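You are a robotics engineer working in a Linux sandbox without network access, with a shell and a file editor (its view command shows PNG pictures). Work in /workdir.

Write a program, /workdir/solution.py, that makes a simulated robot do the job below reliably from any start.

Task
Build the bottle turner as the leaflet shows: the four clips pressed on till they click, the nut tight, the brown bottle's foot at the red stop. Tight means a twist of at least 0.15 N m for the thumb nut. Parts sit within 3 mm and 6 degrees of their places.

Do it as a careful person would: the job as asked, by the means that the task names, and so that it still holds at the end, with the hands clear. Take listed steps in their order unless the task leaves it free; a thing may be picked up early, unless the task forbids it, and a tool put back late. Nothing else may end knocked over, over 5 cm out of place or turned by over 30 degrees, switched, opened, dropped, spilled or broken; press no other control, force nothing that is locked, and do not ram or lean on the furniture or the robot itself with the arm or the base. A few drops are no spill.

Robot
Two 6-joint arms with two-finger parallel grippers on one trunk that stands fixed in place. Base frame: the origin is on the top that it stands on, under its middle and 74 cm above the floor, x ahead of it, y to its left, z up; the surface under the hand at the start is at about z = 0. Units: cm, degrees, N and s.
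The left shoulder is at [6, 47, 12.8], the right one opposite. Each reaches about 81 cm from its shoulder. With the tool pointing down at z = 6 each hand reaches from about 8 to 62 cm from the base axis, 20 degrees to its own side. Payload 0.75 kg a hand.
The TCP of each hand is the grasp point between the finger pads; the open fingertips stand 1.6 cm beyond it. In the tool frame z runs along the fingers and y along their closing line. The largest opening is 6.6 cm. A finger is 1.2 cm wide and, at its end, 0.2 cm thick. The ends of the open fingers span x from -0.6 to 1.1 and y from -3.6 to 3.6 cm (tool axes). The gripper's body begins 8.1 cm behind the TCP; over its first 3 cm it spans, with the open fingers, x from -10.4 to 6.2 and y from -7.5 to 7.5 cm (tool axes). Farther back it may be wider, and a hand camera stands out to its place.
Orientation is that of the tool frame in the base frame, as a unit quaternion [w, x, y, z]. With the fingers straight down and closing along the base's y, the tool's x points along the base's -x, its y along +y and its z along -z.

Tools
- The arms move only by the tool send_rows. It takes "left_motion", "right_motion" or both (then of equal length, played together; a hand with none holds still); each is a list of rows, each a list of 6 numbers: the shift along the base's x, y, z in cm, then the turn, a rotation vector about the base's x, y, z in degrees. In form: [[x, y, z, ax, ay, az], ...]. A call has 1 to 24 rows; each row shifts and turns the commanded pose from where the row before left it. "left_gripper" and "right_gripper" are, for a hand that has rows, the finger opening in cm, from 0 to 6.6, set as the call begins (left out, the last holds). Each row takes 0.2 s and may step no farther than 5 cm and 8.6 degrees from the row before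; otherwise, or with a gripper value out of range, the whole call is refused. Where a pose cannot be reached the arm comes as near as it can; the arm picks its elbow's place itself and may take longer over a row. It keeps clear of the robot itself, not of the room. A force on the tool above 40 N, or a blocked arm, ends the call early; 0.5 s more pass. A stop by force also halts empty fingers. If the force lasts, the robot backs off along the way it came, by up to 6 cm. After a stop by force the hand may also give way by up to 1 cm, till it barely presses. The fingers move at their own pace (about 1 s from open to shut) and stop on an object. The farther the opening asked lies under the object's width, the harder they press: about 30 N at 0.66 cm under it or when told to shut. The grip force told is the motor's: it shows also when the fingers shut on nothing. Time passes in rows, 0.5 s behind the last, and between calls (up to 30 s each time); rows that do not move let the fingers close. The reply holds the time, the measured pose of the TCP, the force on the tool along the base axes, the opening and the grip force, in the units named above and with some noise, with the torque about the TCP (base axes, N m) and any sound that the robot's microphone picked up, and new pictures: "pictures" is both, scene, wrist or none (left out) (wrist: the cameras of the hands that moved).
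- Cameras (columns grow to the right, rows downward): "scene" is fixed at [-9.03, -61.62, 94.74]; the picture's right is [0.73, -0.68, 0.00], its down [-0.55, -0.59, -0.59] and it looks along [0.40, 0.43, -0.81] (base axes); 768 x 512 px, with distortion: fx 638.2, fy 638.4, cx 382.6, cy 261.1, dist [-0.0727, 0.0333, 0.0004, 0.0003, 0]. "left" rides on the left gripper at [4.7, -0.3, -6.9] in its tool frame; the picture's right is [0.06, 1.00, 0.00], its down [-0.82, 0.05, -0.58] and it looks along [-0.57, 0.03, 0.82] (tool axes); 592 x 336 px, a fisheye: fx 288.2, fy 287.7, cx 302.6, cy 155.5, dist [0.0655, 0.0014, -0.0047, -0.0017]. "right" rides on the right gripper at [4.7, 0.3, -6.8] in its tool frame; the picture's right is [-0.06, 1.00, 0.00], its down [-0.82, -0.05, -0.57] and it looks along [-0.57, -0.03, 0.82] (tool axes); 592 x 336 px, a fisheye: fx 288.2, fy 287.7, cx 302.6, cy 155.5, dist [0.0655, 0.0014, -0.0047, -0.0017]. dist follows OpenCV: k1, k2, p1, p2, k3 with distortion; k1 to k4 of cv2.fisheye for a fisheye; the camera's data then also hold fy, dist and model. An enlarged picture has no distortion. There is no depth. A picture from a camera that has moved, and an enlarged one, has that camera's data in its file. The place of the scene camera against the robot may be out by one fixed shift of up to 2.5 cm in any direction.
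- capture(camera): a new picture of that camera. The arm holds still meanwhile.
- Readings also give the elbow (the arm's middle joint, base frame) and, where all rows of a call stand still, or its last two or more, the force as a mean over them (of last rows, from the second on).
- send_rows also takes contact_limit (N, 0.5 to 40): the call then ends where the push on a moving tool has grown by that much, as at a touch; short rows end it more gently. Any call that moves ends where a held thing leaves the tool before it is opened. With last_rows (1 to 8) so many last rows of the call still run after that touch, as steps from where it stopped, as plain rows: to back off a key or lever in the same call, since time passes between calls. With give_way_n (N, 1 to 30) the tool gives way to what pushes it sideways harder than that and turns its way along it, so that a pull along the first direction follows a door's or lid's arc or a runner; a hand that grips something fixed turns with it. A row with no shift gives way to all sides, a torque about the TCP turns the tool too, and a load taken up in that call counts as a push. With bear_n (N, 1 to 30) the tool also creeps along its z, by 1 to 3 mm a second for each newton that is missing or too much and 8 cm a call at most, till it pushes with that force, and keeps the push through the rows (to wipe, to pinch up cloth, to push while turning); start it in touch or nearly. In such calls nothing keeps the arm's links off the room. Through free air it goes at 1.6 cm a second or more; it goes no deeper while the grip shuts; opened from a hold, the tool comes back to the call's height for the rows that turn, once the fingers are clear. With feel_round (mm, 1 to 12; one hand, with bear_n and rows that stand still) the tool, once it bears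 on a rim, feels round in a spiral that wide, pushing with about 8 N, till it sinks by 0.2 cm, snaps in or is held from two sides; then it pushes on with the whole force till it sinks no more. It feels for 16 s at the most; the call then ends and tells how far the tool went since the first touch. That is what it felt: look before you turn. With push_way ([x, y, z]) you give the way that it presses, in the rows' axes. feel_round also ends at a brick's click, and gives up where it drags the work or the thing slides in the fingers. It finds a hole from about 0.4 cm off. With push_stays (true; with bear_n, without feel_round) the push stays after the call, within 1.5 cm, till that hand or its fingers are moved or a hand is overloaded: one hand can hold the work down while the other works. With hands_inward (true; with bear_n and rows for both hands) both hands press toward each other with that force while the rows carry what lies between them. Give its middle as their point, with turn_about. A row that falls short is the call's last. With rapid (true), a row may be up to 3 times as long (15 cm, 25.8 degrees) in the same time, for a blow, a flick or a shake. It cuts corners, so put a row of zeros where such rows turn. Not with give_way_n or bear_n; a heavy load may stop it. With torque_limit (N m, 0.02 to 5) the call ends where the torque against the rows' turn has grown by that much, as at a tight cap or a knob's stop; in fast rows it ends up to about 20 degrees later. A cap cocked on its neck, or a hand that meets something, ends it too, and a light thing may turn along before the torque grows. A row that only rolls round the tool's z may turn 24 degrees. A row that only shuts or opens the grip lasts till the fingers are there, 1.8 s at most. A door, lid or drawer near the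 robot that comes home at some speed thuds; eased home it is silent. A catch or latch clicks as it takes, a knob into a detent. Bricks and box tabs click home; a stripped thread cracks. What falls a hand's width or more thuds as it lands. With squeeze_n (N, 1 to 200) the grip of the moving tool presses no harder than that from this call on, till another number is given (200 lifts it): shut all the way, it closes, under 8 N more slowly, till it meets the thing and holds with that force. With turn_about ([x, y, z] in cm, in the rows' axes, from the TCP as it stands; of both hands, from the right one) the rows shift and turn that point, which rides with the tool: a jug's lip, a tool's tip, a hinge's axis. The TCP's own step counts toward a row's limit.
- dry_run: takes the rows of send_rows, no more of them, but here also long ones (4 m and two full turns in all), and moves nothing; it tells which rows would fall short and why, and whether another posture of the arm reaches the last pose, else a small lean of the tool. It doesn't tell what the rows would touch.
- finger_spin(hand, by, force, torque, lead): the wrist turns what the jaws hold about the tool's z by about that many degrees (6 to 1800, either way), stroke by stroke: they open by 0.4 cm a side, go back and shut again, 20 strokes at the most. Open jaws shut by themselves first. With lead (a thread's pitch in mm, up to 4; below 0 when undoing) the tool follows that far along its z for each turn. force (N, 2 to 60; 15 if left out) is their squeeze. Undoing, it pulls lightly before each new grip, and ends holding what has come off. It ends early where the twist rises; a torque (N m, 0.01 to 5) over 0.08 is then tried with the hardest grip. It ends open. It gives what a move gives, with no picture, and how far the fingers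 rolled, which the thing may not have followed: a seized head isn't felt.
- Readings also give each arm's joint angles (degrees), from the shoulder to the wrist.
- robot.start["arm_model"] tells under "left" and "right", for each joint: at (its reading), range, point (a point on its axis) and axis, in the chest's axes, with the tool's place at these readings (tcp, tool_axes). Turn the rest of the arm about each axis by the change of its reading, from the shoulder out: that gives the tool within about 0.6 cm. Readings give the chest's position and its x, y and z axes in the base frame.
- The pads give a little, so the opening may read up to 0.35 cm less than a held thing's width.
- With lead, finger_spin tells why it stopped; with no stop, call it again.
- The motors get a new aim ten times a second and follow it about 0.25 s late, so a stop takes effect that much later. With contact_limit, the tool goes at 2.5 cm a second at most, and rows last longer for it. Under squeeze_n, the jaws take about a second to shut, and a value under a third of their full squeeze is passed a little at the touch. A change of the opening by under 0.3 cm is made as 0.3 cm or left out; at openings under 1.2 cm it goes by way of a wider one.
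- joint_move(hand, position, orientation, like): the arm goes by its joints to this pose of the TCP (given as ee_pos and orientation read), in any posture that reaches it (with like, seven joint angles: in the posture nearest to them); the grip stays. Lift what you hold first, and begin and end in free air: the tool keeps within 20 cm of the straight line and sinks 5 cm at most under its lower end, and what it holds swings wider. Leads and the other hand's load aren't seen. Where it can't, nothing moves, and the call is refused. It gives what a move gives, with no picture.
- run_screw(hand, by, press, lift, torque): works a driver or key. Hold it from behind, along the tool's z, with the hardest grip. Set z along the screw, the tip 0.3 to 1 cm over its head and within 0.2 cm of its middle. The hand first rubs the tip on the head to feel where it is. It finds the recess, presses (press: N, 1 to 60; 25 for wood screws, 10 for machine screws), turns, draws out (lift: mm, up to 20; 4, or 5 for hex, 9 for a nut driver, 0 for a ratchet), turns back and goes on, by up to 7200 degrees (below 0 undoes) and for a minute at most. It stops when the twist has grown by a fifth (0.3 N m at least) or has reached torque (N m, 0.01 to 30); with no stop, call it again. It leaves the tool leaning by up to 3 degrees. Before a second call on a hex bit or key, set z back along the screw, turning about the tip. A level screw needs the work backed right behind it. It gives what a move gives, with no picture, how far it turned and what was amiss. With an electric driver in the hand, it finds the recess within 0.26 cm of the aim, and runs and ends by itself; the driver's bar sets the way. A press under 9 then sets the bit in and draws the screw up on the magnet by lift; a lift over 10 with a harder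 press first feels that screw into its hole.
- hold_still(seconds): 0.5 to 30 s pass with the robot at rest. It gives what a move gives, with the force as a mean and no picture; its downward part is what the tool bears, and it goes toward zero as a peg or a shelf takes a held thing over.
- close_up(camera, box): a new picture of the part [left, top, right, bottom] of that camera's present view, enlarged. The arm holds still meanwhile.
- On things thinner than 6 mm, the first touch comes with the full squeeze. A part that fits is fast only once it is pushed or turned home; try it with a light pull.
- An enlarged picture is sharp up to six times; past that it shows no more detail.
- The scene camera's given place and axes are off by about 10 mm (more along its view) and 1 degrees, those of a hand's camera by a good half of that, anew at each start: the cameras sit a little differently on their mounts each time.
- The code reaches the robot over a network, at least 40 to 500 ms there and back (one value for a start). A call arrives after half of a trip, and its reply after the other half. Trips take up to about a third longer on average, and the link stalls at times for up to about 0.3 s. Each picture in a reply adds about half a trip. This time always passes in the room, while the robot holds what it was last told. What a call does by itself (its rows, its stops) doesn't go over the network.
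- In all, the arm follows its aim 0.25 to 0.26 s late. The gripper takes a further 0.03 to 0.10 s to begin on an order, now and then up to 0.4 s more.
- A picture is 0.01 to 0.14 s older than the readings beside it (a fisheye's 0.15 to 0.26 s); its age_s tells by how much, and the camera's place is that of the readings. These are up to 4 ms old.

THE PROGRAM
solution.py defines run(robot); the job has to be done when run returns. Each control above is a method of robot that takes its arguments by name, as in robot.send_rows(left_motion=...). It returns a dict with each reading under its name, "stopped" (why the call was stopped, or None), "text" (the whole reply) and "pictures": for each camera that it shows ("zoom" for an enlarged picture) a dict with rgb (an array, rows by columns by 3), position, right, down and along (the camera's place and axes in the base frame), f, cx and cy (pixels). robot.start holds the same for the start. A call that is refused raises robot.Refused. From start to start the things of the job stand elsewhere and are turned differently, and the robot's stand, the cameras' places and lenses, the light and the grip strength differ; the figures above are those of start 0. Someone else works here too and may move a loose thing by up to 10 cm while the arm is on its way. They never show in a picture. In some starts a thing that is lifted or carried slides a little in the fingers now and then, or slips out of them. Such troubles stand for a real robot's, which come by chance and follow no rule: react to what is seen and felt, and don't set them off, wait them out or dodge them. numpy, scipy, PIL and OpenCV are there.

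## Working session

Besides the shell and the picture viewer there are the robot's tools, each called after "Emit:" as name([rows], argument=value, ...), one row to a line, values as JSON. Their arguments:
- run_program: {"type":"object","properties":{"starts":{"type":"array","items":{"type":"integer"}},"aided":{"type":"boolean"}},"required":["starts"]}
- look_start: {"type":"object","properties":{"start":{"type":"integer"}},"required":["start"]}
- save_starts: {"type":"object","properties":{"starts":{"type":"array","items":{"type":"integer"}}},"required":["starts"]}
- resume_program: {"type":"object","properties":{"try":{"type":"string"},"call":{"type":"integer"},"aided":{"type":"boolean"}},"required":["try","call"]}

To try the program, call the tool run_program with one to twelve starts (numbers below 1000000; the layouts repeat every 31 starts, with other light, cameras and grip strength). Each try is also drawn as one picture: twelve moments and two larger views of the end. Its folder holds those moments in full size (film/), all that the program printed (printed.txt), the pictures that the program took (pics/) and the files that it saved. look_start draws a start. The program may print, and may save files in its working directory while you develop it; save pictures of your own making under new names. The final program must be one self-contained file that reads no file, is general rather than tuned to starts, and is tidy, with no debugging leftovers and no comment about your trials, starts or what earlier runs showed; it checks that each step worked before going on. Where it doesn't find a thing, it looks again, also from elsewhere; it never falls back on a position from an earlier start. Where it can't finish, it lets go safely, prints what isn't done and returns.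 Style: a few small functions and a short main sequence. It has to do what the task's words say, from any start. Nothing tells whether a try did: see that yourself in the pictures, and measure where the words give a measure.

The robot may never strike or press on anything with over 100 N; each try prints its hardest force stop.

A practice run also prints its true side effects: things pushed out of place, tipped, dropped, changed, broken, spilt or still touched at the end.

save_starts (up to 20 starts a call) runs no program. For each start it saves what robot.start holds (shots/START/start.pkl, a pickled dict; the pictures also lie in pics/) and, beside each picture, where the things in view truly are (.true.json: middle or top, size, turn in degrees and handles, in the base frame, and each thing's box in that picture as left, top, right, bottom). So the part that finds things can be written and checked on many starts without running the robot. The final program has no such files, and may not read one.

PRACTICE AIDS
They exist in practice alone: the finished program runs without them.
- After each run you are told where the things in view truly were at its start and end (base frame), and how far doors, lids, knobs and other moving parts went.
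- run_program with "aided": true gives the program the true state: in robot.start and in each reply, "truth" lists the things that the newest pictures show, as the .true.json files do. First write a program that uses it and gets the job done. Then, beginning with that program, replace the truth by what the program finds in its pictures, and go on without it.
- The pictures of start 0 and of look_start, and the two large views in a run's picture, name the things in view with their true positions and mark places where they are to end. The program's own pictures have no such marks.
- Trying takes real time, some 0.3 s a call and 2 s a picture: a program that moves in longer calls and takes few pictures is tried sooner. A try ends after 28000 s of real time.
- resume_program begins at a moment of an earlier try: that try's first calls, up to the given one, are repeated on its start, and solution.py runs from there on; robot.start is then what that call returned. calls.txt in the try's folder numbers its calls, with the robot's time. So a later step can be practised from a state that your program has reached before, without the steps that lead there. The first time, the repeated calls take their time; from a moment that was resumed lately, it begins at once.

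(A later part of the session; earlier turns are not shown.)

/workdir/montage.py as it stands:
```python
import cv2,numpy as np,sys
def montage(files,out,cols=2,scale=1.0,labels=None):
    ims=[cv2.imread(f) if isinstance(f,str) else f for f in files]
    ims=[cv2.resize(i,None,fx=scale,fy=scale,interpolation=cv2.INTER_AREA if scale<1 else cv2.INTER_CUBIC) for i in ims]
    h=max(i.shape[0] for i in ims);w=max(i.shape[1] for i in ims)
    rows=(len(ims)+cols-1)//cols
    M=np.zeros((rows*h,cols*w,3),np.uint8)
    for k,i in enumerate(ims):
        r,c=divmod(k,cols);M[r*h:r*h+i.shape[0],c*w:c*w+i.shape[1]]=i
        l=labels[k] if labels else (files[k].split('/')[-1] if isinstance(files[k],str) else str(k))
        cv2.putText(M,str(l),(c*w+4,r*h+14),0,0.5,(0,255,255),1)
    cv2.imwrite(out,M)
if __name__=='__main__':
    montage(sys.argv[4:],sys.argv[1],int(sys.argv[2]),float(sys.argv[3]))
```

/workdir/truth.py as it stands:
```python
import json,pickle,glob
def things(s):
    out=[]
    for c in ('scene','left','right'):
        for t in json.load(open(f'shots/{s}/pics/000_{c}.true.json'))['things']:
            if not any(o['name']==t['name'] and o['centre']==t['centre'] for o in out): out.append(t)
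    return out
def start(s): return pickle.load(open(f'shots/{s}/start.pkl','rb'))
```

View /workdir/tmp/m.png

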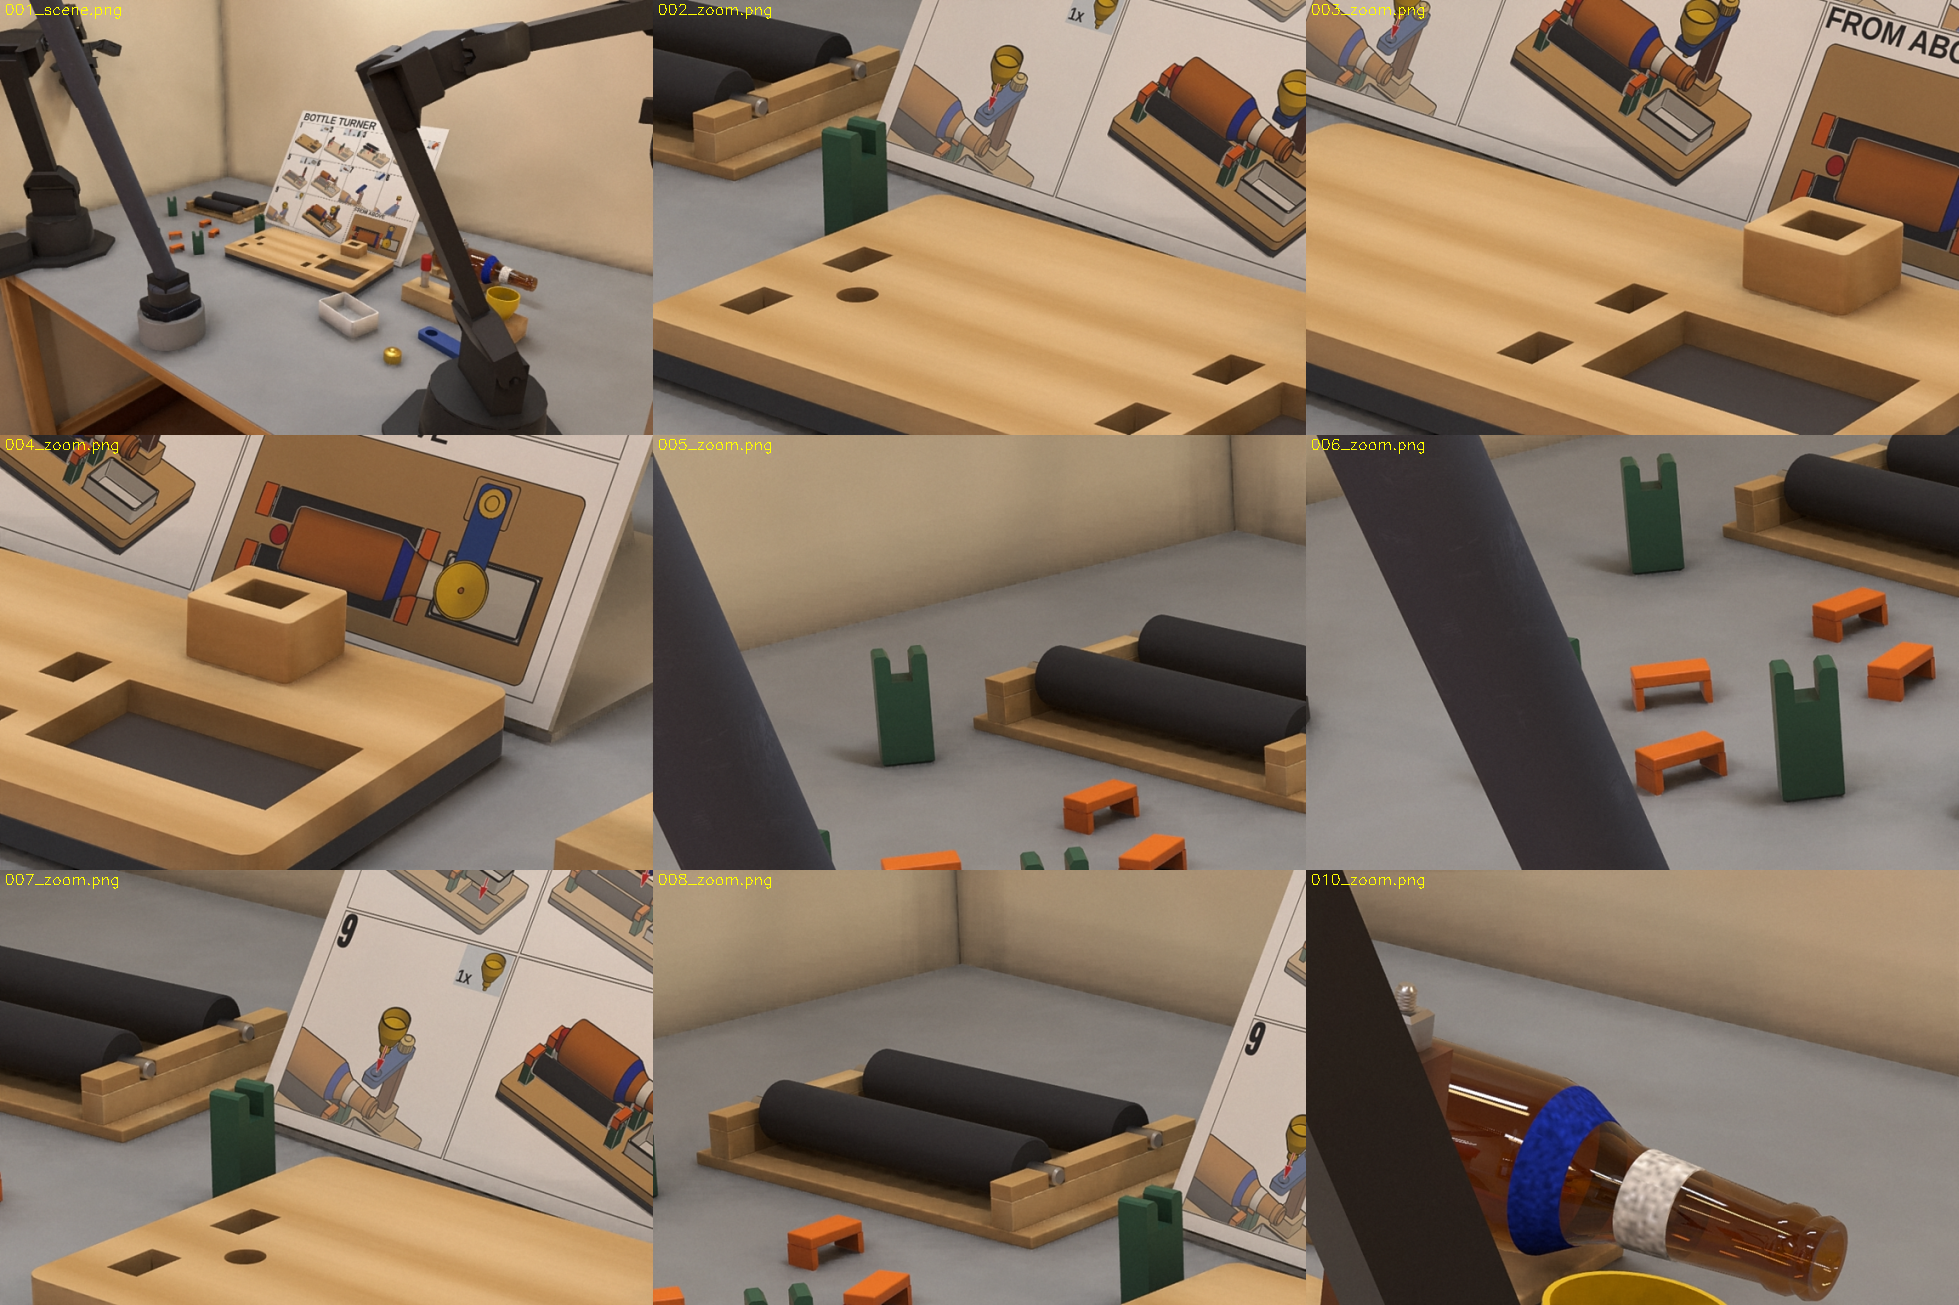

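```bash
cd /workdir; ls runs/005_start30/pics | tr '\n' ' '; ls runs/005_start30; df -h /workdir | tail -1; du -sh runs/*
```

```text
000_left.json 000_left.png 000_right.json 000_right.png 000_scene.json 000_scene.png 001_scene.json 001_scene.png 002_zoom.json 002_zoom.png 003_zoom.json 003_zoom.png 004_zoom.json 004_zoom.png 005_zoom.json 005_zoom.png 006_zoom.json 006_zoom.png 007_zoom.json 007_zoom.png 008_zoom.json 008_zoom.png 009_zoom.json 009_zoom.png 010_zoom.json 010_zoom.png 011_zoom.json 011_zoom.png 012_zoom.json 012_zoom.png 013_zoom.json 013_zoom.png 014_zoom.json 014_zoom.png 016_zoom.json 016_zoom.png 017_zoom.json 017_zoom.png 018_zoom.json 018_zoom.png 019_zoom.json 019_zoom.png calls.txt
film
film.png
pics
printed.txt
solution.py
/dev/vda        252G  1.6G   80G   2% /
1.1M	runs/002_start1
12M	runs/004_start16
14M	runs/005_start16
12M	runs/005_start30
```

```bash
cd /workdir; P=runs/005_start30/pics; python3 montage.py tmp/m.png 3 0.85 $P/00[2-4]_zoom.png $P/008_zoom.png $P/010_zoom.png $P/012_zoom.png $P/013_zoom.png $P/016_zoom.png $P/018_zoom.png; cat runs/005_start30/calls.txt | tr '\n' ';'
```

```text
1 4.2 s send_rows;2 4.6 s close_up;3 5.0 s close_up;4 5.4 s close_up;5 6.0 s close_up;6 6.3 s close_up;7 6.7 s close_up;8 7.1 s close_up;9 7.6 s close_up;10 8.0 s close_up;11 8.4 s close_up;12 8.8 s close_up;13 9.2 s close_up;14 9.6 s close_up;15 10.0 s close_up;16 10.4 s close_up;17 10.8 s close_up;18 11.2 s close_up;
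```

View /workdir/tmp/m.png

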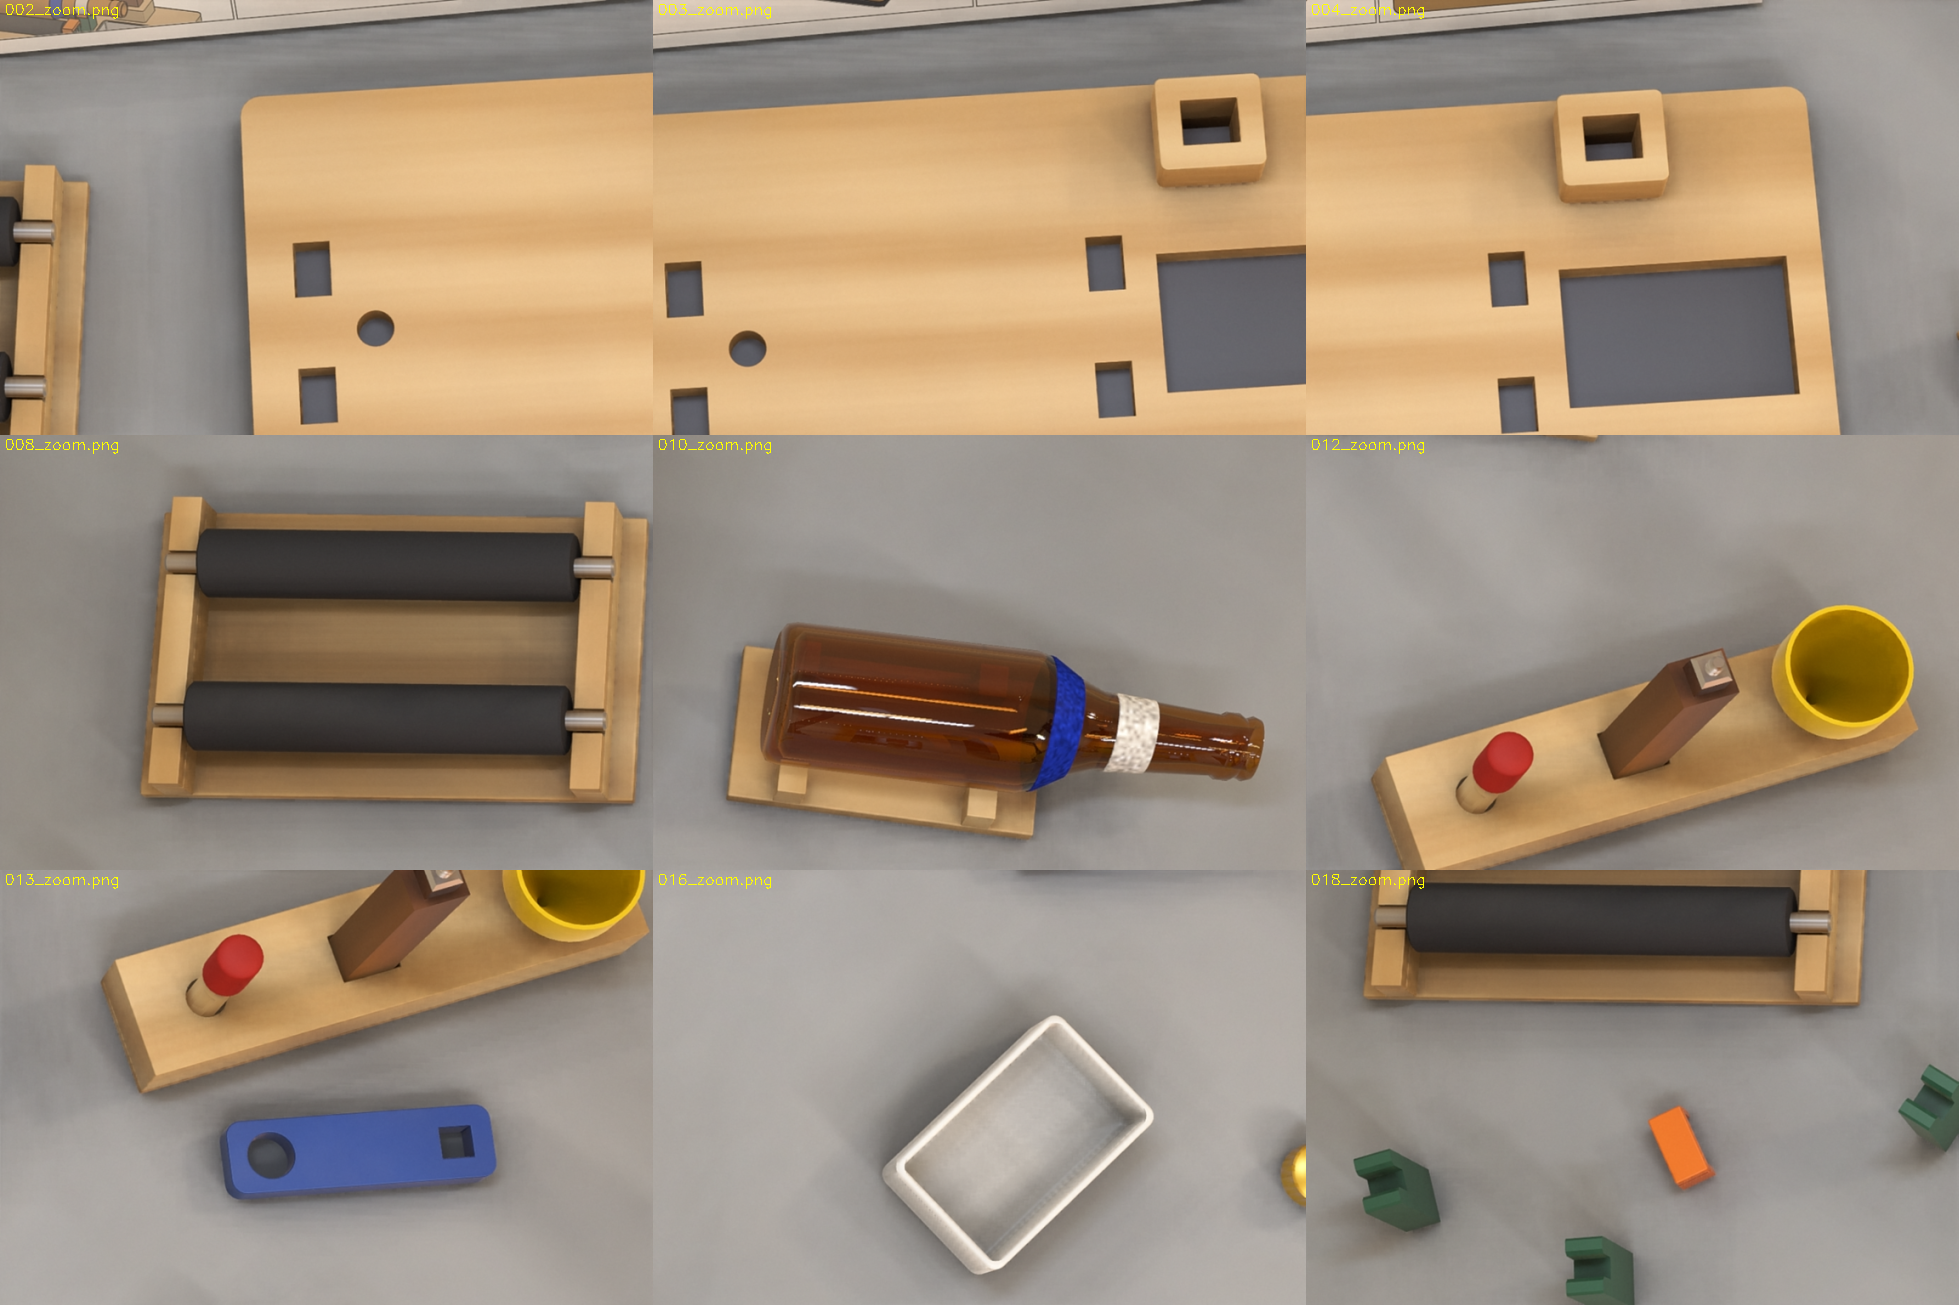

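```bash
cd /workdir; mkdir -p dev; cat > dev/rec.py <<'E'
import pickle, time, numpy as np
class Rec:
    """Records every call and reply into log.pkl."""
    def __init__(s, robot):
        s.r=robot; s.start=robot.start; s.Refused=robot.Refused; s.n=0; s.f=open('log.pkl','wb'); s.dump('start',{},robot.start,0)
    def dump(s,name,kw,rep,dt):
        import cv2
        rep=dict(rep); pics={}
        for c,p in (rep.get('pictures') or {}).items():
            q=dict(p); q['rgb']=cv2.imencode('.png',np.ascontiguousarray(p['rgb']),[cv2.IMWRITE_PNG_COMPRESSION,1])[1]; pics[c]=q
        rep['pictures']=pics
        pickle.dump((s.n,name,kw,rep,dt),s.f); s.f.flush()
    def __getattr__(s,name):
        def call(**kw):
            t=time.time(); rep=getattr(s.r,name)(**kw); s.n+=1; s.dump(name,kw,rep,time.time()-t); return rep
        return call
def load(d, decode=True):
    import cv2
    out=[]
    with open(d+'/log.pkl','rb') as f:
        while True:
            try: e=pickle.load(f)
            except Exception: break
            if decode:
                for p in e[3]['pictures'].values(): p['rgb']=cv2.imdecode(p['rgb'],1)
            out.append(e)
    return out
E
cat > solution.py <<'E'
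import numpy as np, sys, time
sys.path.insert(0,'/workdir/dev')
from rec import Rec
from scipy.spatial.transform import Rotation as Ro
def run(robot):
    robot=Rec(robot); t0=time.time()
    s=robot.start
    base=[t for t in s['truth'] if t['name']=='turner base'][0]
    L=np.array(s['left_ee_pos']);R=np.array(s['right_ee_pos'])
    c=np.array(base['centre'])
    cmd=np.array([c[0]-3,c[1]+6,12.])
    dl=cmd-L; dr=np.array([30,-35,25])-R
    r=robot.send_rows(left_motion=[list(dl/12)+[0,0,0]]*12,right_motion=[list(dr/12)+[0,0,0]]*12,pictures='wrist')
    def show(tag,r):
        q=r['left_orientation'];rv=(Ro.from_quat([q[1],q[2],q[3],q[0]])*Ro.from_quat([0,1,0,0]).inv()).as_rotvec(degrees=True)
        print(tag,r['clock'],np.round(np.array(r['left_ee_pos'])-cmd,2),np.round(rv,1),r['left_ft_force'],r['left_joint angles'],r['stopped'])
    show('go',r)
    for k in range(3):
        r=robot.send_rows(left_motion=[[0]*6]); show('zero',r)
    r=robot.hold_still(seconds=2); show('hold',r)
    for ax in range(3):
        for sg in (1,-1):
            for k in range(6):
                d=np.zeros(3); d[ax]=sg*0.2; cmd+=d
                r=robot.send_rows(left_motion=[list(d)+[0,0,0]]); show(f'{ax}{sg:+}',r)
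                if k in (1,5): robot.close_up(camera='left',box=[100,0,500,227])
    print(time.time()-t0)
E
```

```text
(no output)
```

Emit:
run_program(starts=[0], aided=true)

```text
start 0: the program ran to its end; ended at 52 s after 53 calls; force stops 0; side effects: none; picture: runs/006_start0/film.png
truly, at the start (base frame, cm): turner base middle [36.8, -5.3, 2.3], turned -107.0 degrees; bearing block middle [26.9, 39.8, 2.5], turned -71.0 degrees; bearing block middle [30.4, 29.8, 2.5], turned -123.0 degrees; bearing block middle [19.7, 9.9, 2.5], turned -57.0 degrees; bearing block middle [29.7, 16.4, 2.5], turned -88.0 degrees; roller middle [41.4, 28.9, 2.3], turned -85.0 degrees; roller middle [47.8, 29.5, 2.3], turned -85.0 degrees; small brown bottle middle [51.8, -45.1, 3.7], turned -122.0 degrees; stop peg middle [33.5, -28.7, 4.7], turned 99.0 degrees; hopper post middle [34.6, -35.3, 7.2], turned -81.0 degrees; hopper arm middle [26.0, -39.0, 0.6], turned -164.0 degrees; sand hopper middle [35.9, -43.0, 3.7], turned 99.0 degrees; catch pan middle [18.9, -27.0, 1.5], turned -78.0 degrees; bearing clip middle [17.1, 37.3, 0.7], turned -64.0 degrees; bearing clip middle [23.5, 31.6, 0.7], turned -100.0 degrees; bearing clip middle [17.1, 14.8, 0.7], turned -121.0 degrees
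truly, at the end (base frame, cm): turner base middle [36.8, -5.3, 2.3], turned -107.0 degrees; bearing block middle [26.9, 39.8, 2.5], turned -71.0 degrees; bearing block middle [30.4, 29.8, 2.5], turned -123.0 degrees; bearing block middle [19.7, 9.9, 2.5], turned -57.0 degrees; bearing block middle [29.7, 16.4, 2.5], turned -88.0 degrees; roller middle [41.4, 28.9, 2.3], turned -85.0 degrees; roller middle [47.8, 29.5, 2.3], turned -85.0 degrees; small brown bottle middle [51.8, -45.1, 3.7], turned -122.0 degrees; stop peg middle [33.5, -28.7, 4.7], turned 99.0 degrees; hopper post middle [34.6, -35.3, 7.2], turned -81.0 degrees; hopper arm middle [26.0, -39.0, 0.6], turned -164.0 degrees; sand hopper middle [35.9, -43.0, 3.7], turned 99.0 degrees; catch pan middle [18.9, -27.0, 1.5], turned -78.0 degrees; bearing clip middle [17.1, 37.3, 0.7], turned -64.0 degrees; bearing clip middle [23.5, 31.6, 0.7], turned -100.0 degrees; bearing clip middle [17.1, 14.8, 0.7], turned -121.0 degrees
8.8, 42.1, 0.0, 49.5, 0.0, 90.9, 58.8] None
1+1 25.3 [-0.09  0.15 -1.67] [1.9 1.1 0.1] [11.6, -19.5, 2.6] [58.8, 41.5, 0.0, 50.5, 0.0, 90.4, 58.8] None
1+1 26.7 [-0.13  0.12 -1.76] [2.1 1.3 0. ] [10.8, -18.9, 1.8] [58.7, 41.1, 0.0, 51.3, 0.0, 90.0, 58.7] None
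1+1 27.7 [-0.11  0.08 -1.65] [2.1 1.3 0. ] [11.2, -19.7, 2.3] [58.6, 40.7, 0.0, 52.0, 0.0, 89.8, 58.6] None
1+1 28.7 [-0.15  0.1  -1.62] [2.1 1.3 0. ] [10.7, -19.5, 1.7] [58.5, 40.1, 0.0, 52.9, 0.0, 89.4, 58.5] None
1+1 29.6 [-0.15  0.13 -1.64] [2.1 1.1 0. ] [10.0, -18.9, 1.6] [58.4, 39.5, 0.0, 54.0, 0.0, 88.9, 58.4] None
1-1 31.0 [-0.15  0.38 -1.6 ] [2.1 1.1 0.1] [2.3, -3.8, -3.5] [58.4, 39.3, 0.0, 54.3, 0.0, 88.8, 58.4] None
1-1 32.3 [-0.02  0.42 -1.08] [1.5 0.9 0.1] [-4.7, 7.0, -5.0] [58.4, 39.3, 0.0, 53.3, 0.0, 89.2, 58.4] None
1-1 33.8 [ 0.05  0.48 -0.64] [1.1 0.7 0.1] [-6.7, 11.6, -5.3] [58.4, 39.3, 0.0, 52.5, 0.0, 89.6, 58.4] None
1-1 34.8 [ 0.03  0.45 -0.17] [0.7 0.5 0.1] [-8.4, 13.0, -5.2] [58.5, 39.2, 0.0, 51.6, 0.0, 90.0, 58.5] None
1-1 35.9 [0.03 0.45 0.19] [0.3 0.2 0.1] [-10.9, 15.9, -4.7] [58.6, 39.3, 0.0, 50.9, 0.0, 90.2, 58.6] None
1-1 36.9 [-0.01  0.45  0.26] [0.2 0.2 0.1] [-9.6, 17.6, -4.7] [58.8, 39.7, 0.0, 50.0, 0.0, 90.6, 58.8] None
2+1 38.3 [0.   0.35 0.31] [0.3 0.2 0.1] [-9.8, 17.4, -4.6] [58.8, 39.9, 0.0, 49.1, 0.0, 91.3, 58.8] None
2+1 39.3 [0.   0.34 0.29] [0.3 0.2 0.1] [-9.6, 17.0, -4.8] [58.8, 40.0, 0.0, 48.6, 0.0, 91.7, 58.8] None
2+1 40.8 [0.03 0.31 0.27] [0.3 0.2 0. ] [-10.2, 16.1, -5.7] [58.8, 40.1, 0.0, 48.0, 0.0, 92.1, 58.8] None
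2+1 41.7 [0.   0.33 0.18] [0.3 0.2 0. ] [-9.6, 16.0, -4.8] [58.8, 40.2, 0.0, 47.8, 0.0, 92.5, 58.8] None
2+1 42.9 [0.03 0.29 0.25] [0.3 0.2 0. ] [-11.1, 18.2, -5.1] [58.8, 40.3, 0.0, 47.1, 0.0, 93.0, 58.8] None
2+1 43.9 [0.   0.27 0.2 ] [0.3 0.2 0. ] [-10.3, 18.1, -5.8] [58.9, 40.3, 0.0, 46.8, 0.0, 93.4, 58.8] None
2-1 45.3 [0.04 0.19 0.49] [0.1 0.1 0. ] [3.7, -2.8, 4.7] [58.9, 40.3, 0.0, 46.4, 0.0, 93.4, 58.9] None
2-1 46.5 [0.06 0.14 0.64] [0. 0. 0.] [3.5, -3.9, 5.0] [58.9, 40.4, 0.0, 46.5, 0.0, 93.2, 58.9] None
2-1 47.9 [0.02 0.18 0.42] [0.2 0.1 0. ] [3.2, -5.8, 4.5] [58.9, 40.4, 0.0, 47.3, 0.0, 92.5, 58.9] None
2-1 49.0 [0.01 0.21 0.28] [0.3 0.2 0. ] [4.8, -6.9, 4.9] [58.9, 40.4, 0.0, 47.9, 0.0, 92.1, 58.9] None
2-1 50.0 [-0.05  0.27  0.08] [0.6 0.2 0. ] [4.2, -8.1, 4.5] [58.9, 40.4, 0.0, 48.7, 0.0, 91.5, 58.9] None
2-1 51.0 [-0.05  0.26  0.25] [0.5 0.2 0. ] [-0.9, 3.6, 1.1] [58.9, 40.4, 0.0, 48.8, 0.0, 91.5, 58.9] None
22.88799524307251
```

```bash
cd /workdir; head -25 runs/006_start0/printed.txt; P=runs/006_start0/pics; ls $P | head -20 | tr '\n' ' '; python3 montage.py tmp/m.png 2 1 $P/001_left.png $P/001_right.png $(ls $P/*zoom.png | head -2); cat $(ls $P/*zoom.json | head -1); cat $P/001_left.json
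```

```text
go 3.2 [0.07 0.49 0.3 ] [0.5 0.2 0.1] [-10.1, 17.0, -4.8] [58.7, 39.9, 0.0, 49.5, 0.0, 91.1, 58.7] None
zero 4.6 [0.04 0.43 0.3 ] [0.5 0.2 0.1] [-6.2, 12.0, -2.1] [58.8, 40.0, 0.0, 49.4, 0.0, 91.1, 58.8] None
zero 5.6 [0.04 0.41 0.3 ] [0.5 0.2 0. ] [-6.6, 10.6, -1.3] [58.8, 40.0, 0.0, 49.4, 0.0, 91.1, 58.8] None
zero 6.6 [0.03 0.39 0.3 ] [0.5 0.2 0. ] [-6.8, 10.3, -1.1] [58.8, 40.0, 0.0, 49.4, 0.0, 91.1, 58.8] None
hold 9.4 [0.03 0.35 0.27] [0.5 0.2 0. ] [-4.8, 8.6, -1.3] [58.8, 40.1, 0.0, 49.3, 0.0, 91.1, 58.8] None
0+1 10.4 [-0.15  0.31  0.22] [0.5 0.2 0. ] [-10.2, 17.7, -5.2] [58.8, 40.2, 0.0, 49.1, 0.0, 91.1, 58.8] None
0+1 11.4 [-0.23  0.24  0.27] [0.3 0.2 0. ] [-10.5, 17.4, -4.7] [58.7, 40.5, 0.0, 48.5, 0.0, 91.4, 58.7] None
0+1 12.9 [-0.3   0.18  0.23] [0.3 0.2 0. ] [-9.9, 17.2, -4.1] [58.6, 41.0, 0.0, 47.8, 0.0, 91.6, 58.6] None
0+1 13.9 [-0.2   0.26  0.26] [0.3 0.2 0. ] [-11.6, 17.1, -5.1] [58.3, 41.2, 0.0, 47.3, 0.0, 91.9, 58.3] None
0+1 14.8 [-0.27  0.18  0.32] [0.3 0.1 0. ] [-11.6, 17.6, -4.3] [58.3, 41.6, 0.0, 46.5, 0.0, 92.3, 58.3] None
0+1 15.8 [-0.2   0.18  0.32] [0.3 0.2 0. ] [-7.5, 8.5, -2.1] [58.0, 42.1, 0.0, 45.6, 0.0, 92.7, 58.0] None
0-1 17.4 [0.02 0.18 0.31] [0.3 0.2 0.1] [-3.0, 5.4, 0.9] [58.0, 42.1, 0.0, 45.6, 0.0, 92.7, 58.0] None
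0-1 18.3 [0.17 0.19 0.17] [0.5 0.2 0.1] [4.1, -6.8, 4.0] [58.0, 42.1, 0.0, 45.8, 0.0, 92.5, 58.0] None
0-1 19.8 [ 0.19  0.19 -0.18] [0.7 0.3 0.1] [6.7, -10.3, 4.2] [58.2, 42.2, 0.0, 46.4, 0.0, 92.3, 58.2] None
0-1 20.8 [ 0.17  0.21 -0.58] [1.  0.6 0.1] [7.8, -12.1, 4.0] [58.4, 42.2, 0.0, 47.2, 0.0, 91.9, 58.4] None
0-1 21.8 [ 0.16  0.24 -0.97] [1.4 0.9 0.1] [8.7, -13.3, 2.7] [58.5, 42.2, 0.0, 47.9, 0.0, 91.6, 58.6] None
0-1 22.8 [ 0.1   0.26 -1.41] [1.7 1.  0.1] [11.1, -15.9, 3.4] [58.8, 42.1, 0.0, 48.8, 0.0, 91.1, 58.8] None
1+1 24.2 [ 0.01  0.19 -1.72] [2.1 1.3 0.1] [10.9, -19.4, 2.5] [58.8, 42.1, 0.0, 49.5, 0.0, 90.9, 58.8] None
1+1 25.3 [-0.09  0.15 -1.67] [1.9 1.1 0.1] [11.6, -19.5, 2.6] [58.8, 41.5, 0.0, 50.5, 0.0, 90.4, 58.8] None
1+1 26.7 [-0.13  0.12 -1.76] [2.1 1.3 0. ] [10.8, -18.9, 1.8] [58.7, 41.1, 0.0, 51.3, 0.0, 90.0, 58.7] None
1+1 27.7 [-0.11  0.08 -1.65] [2.1 1.3 0. ] [11.2, -19.7, 2.3] [58.6, 40.7, 0.0, 52.0, 0.0, 89.8, 58.6] None
1+1 28.7 [-0.15  0.1  -1.62] [2.1 1.3 0. ] [10.7, -19.5, 1.7] [58.5, 40.1, 0.0, 52.9, 0.0, 89.4, 58.5] None
1+1 29.6 [-0.15  0.13 -1.64] [2.1 1.1 0. ] [10.0, -18.9, 1.6] [58.4, 39.5, 0.0, 54.0, 0.0, 88.9, 58.4] None
1-1 31.0 [-0.15  0.38 -1.6 ] [2.1 1.1 0.1] [2.3, -3.8, -3.5] [58.4, 39.3, 0.0, 54.3, 0.0, 88.8, 58.4] None
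1-1 32.3 [-0.02  0.42 -1.08] [1.5 0.9 0.1] [-4.7, 7.0, -5.0] [58.4, 39.3, 0.0, 53.3, 0.0, 89.2, 58.4] None
000_left.json 000_left.png 000_right.json 000_right.png 000_scene.json 000_scene.png 001_left.json 001_left.png 001_right.json 001_right.png 010_zoom.json 010_zoom.png 015_zoom.json 015_zoom.png 019_zoom.json 019_zoom.png 025_zoom.json 025_zoom.png 028_zoom.json 028_zoom.png {"position": [29.29, 0.63, 19.2], "right": [-0.0606, 0.9982, 0.0054], "down": [0.8176, 0.0466, 0.5739], "along": [0.5726, 0.0392, -0.8189], "f": 335.1, "cx": 301.1, "cy": 362.5, "age_s": 0.205}{"position": [29.21, 0.86, 19.21], "right": [-0.061, 0.9981, 0.0083], "down": [0.8184, 0.0452, 0.5729], "along": [0.5715, 0.0418, -0.8195], "f": 288.2, "cx": 302.6, "cy": 155.5, "fy": 287.7, "dist": [0.0655, 0.0014, -0.0047, -0.0017], "model": "fisheye", "age_s": 0.208}
```

View /workdir/tmp/m.png

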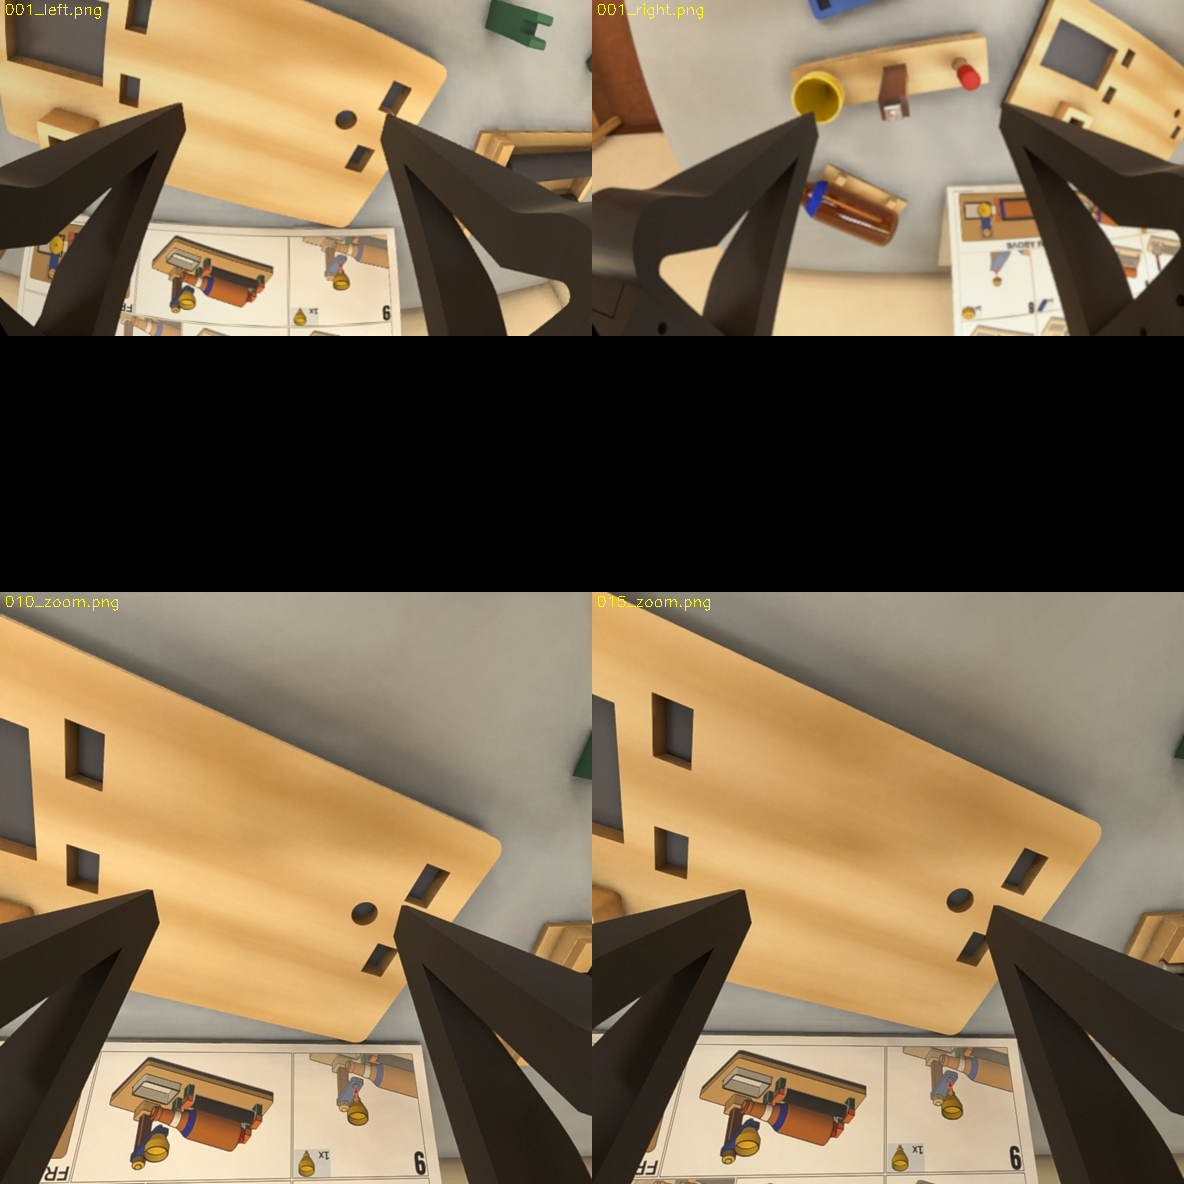

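```bash
cd /workdir
cat > dev/bp.py <<'E'
import json,numpy as np
def cam(path):
    c=json.load(open(path.replace('.png','.json')));return {k:np.array(v) if isinstance(v,list) else v for k,v in c.items()}
def bp(c,u,v,z):
    d=c['along']+c['right']*(u-c['cx'])/c['f']+c['down']*(v-c['cy'])/c['f'];return c['position']+d*(z-c['position'][2])/d[2]
E
python3 - <<'E'
import sys;sys.path.insert(0,'dev')
from bp import *
P='runs/005_start30/pics/'
a=np.radians(-93);R=np.array([[np.cos(a),np.sin(a)],[-np.sin(a),np.cos(a)]]);c0=np.array([39.1,2.5])
def f(n,ox,oy,pts,z):
    c=cam(P+n+'_zoom.png')
    for u,v in pts: print(n,(u,v),np.round(R@(bp(c,(u-ox)/.85,(v-oy)/.85,z)[:2]-c0),2))
f('002',0,0,[(241,130),(253,430),(280,95),(640,74),(293,243),(329,241),(332,295),(296,297),(299,369),(335,367),(338,422),(301,424),(357,328),(394,328)],2.4)
f('004',1306,0,[(1488,253),(1524,251),(1528,305),(1492,307),(1498,378),(1534,377),(1559,270),(1786,256),(1799,393),(1570,408),(1808,110),(1839,430)],2.4)
f('004',1306,0,[(1557,100),(1661,93),(1669,178),(1562,185),(1582,116),(1640,113),(1643,157),(1585,161)],4.6)
E
```

```text
002 (241, 130) [-14.3    3.88]
002 (253, 430) [-14.43  -8.33]
002 (280, 95) [-12.68   5.23]
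002 (640, 74) [1.65 5.08]
002 (293, 243) [-12.49  -0.91]
002 (329, 241) [-11.07  -0.93]
002 (332, 295) [-11.07  -3.13]
002 (296, 297) [-12.49  -3.11]
002 (299, 369) [-12.52  -6.02]
002 (335, 367) [-11.12  -6.04]
002 (338, 422) [-11.12  -8.25]
002 (301, 424) [-12.56  -8.23]
002 (357, 328) [-10.17  -4.54]
002 (394, 328) [-8.73 -4.64]
004 (1488, 253) [ 4.06 -1.04]
004 (1524, 251) [ 5.48 -1.06]
004 (1528, 305) [ 5.45 -3.27]
004 (1492, 307) [ 4.04 -3.25]
004 (1498, 378) [ 4.04 -6.13]
004 (1534, 377) [ 5.45 -6.19]
004 (1559, 270) [ 6.79 -1.93]
004 (1786, 256) [15.76 -2.  ]
004 (1799, 393) [15.7  -7.57]
004 (1570, 408) [ 6.74 -7.53]
004 (1808, 110) [17.24  3.96]
004 (1839, 430) [17.11 -9.16]
004 (1557, 100) [7.09 4.3 ]
004 (1661, 93) [11.17  4.3 ]
004 (1669, 178) [11.16  0.82]
004 (1562, 185) [6.99 0.83]
004 (1582, 116) [8.01 3.58]
004 (1640, 113) [10.27  3.54]
004 (1643, 157) [10.23  1.74]
004 (1585, 161) [7.97 1.74]
```

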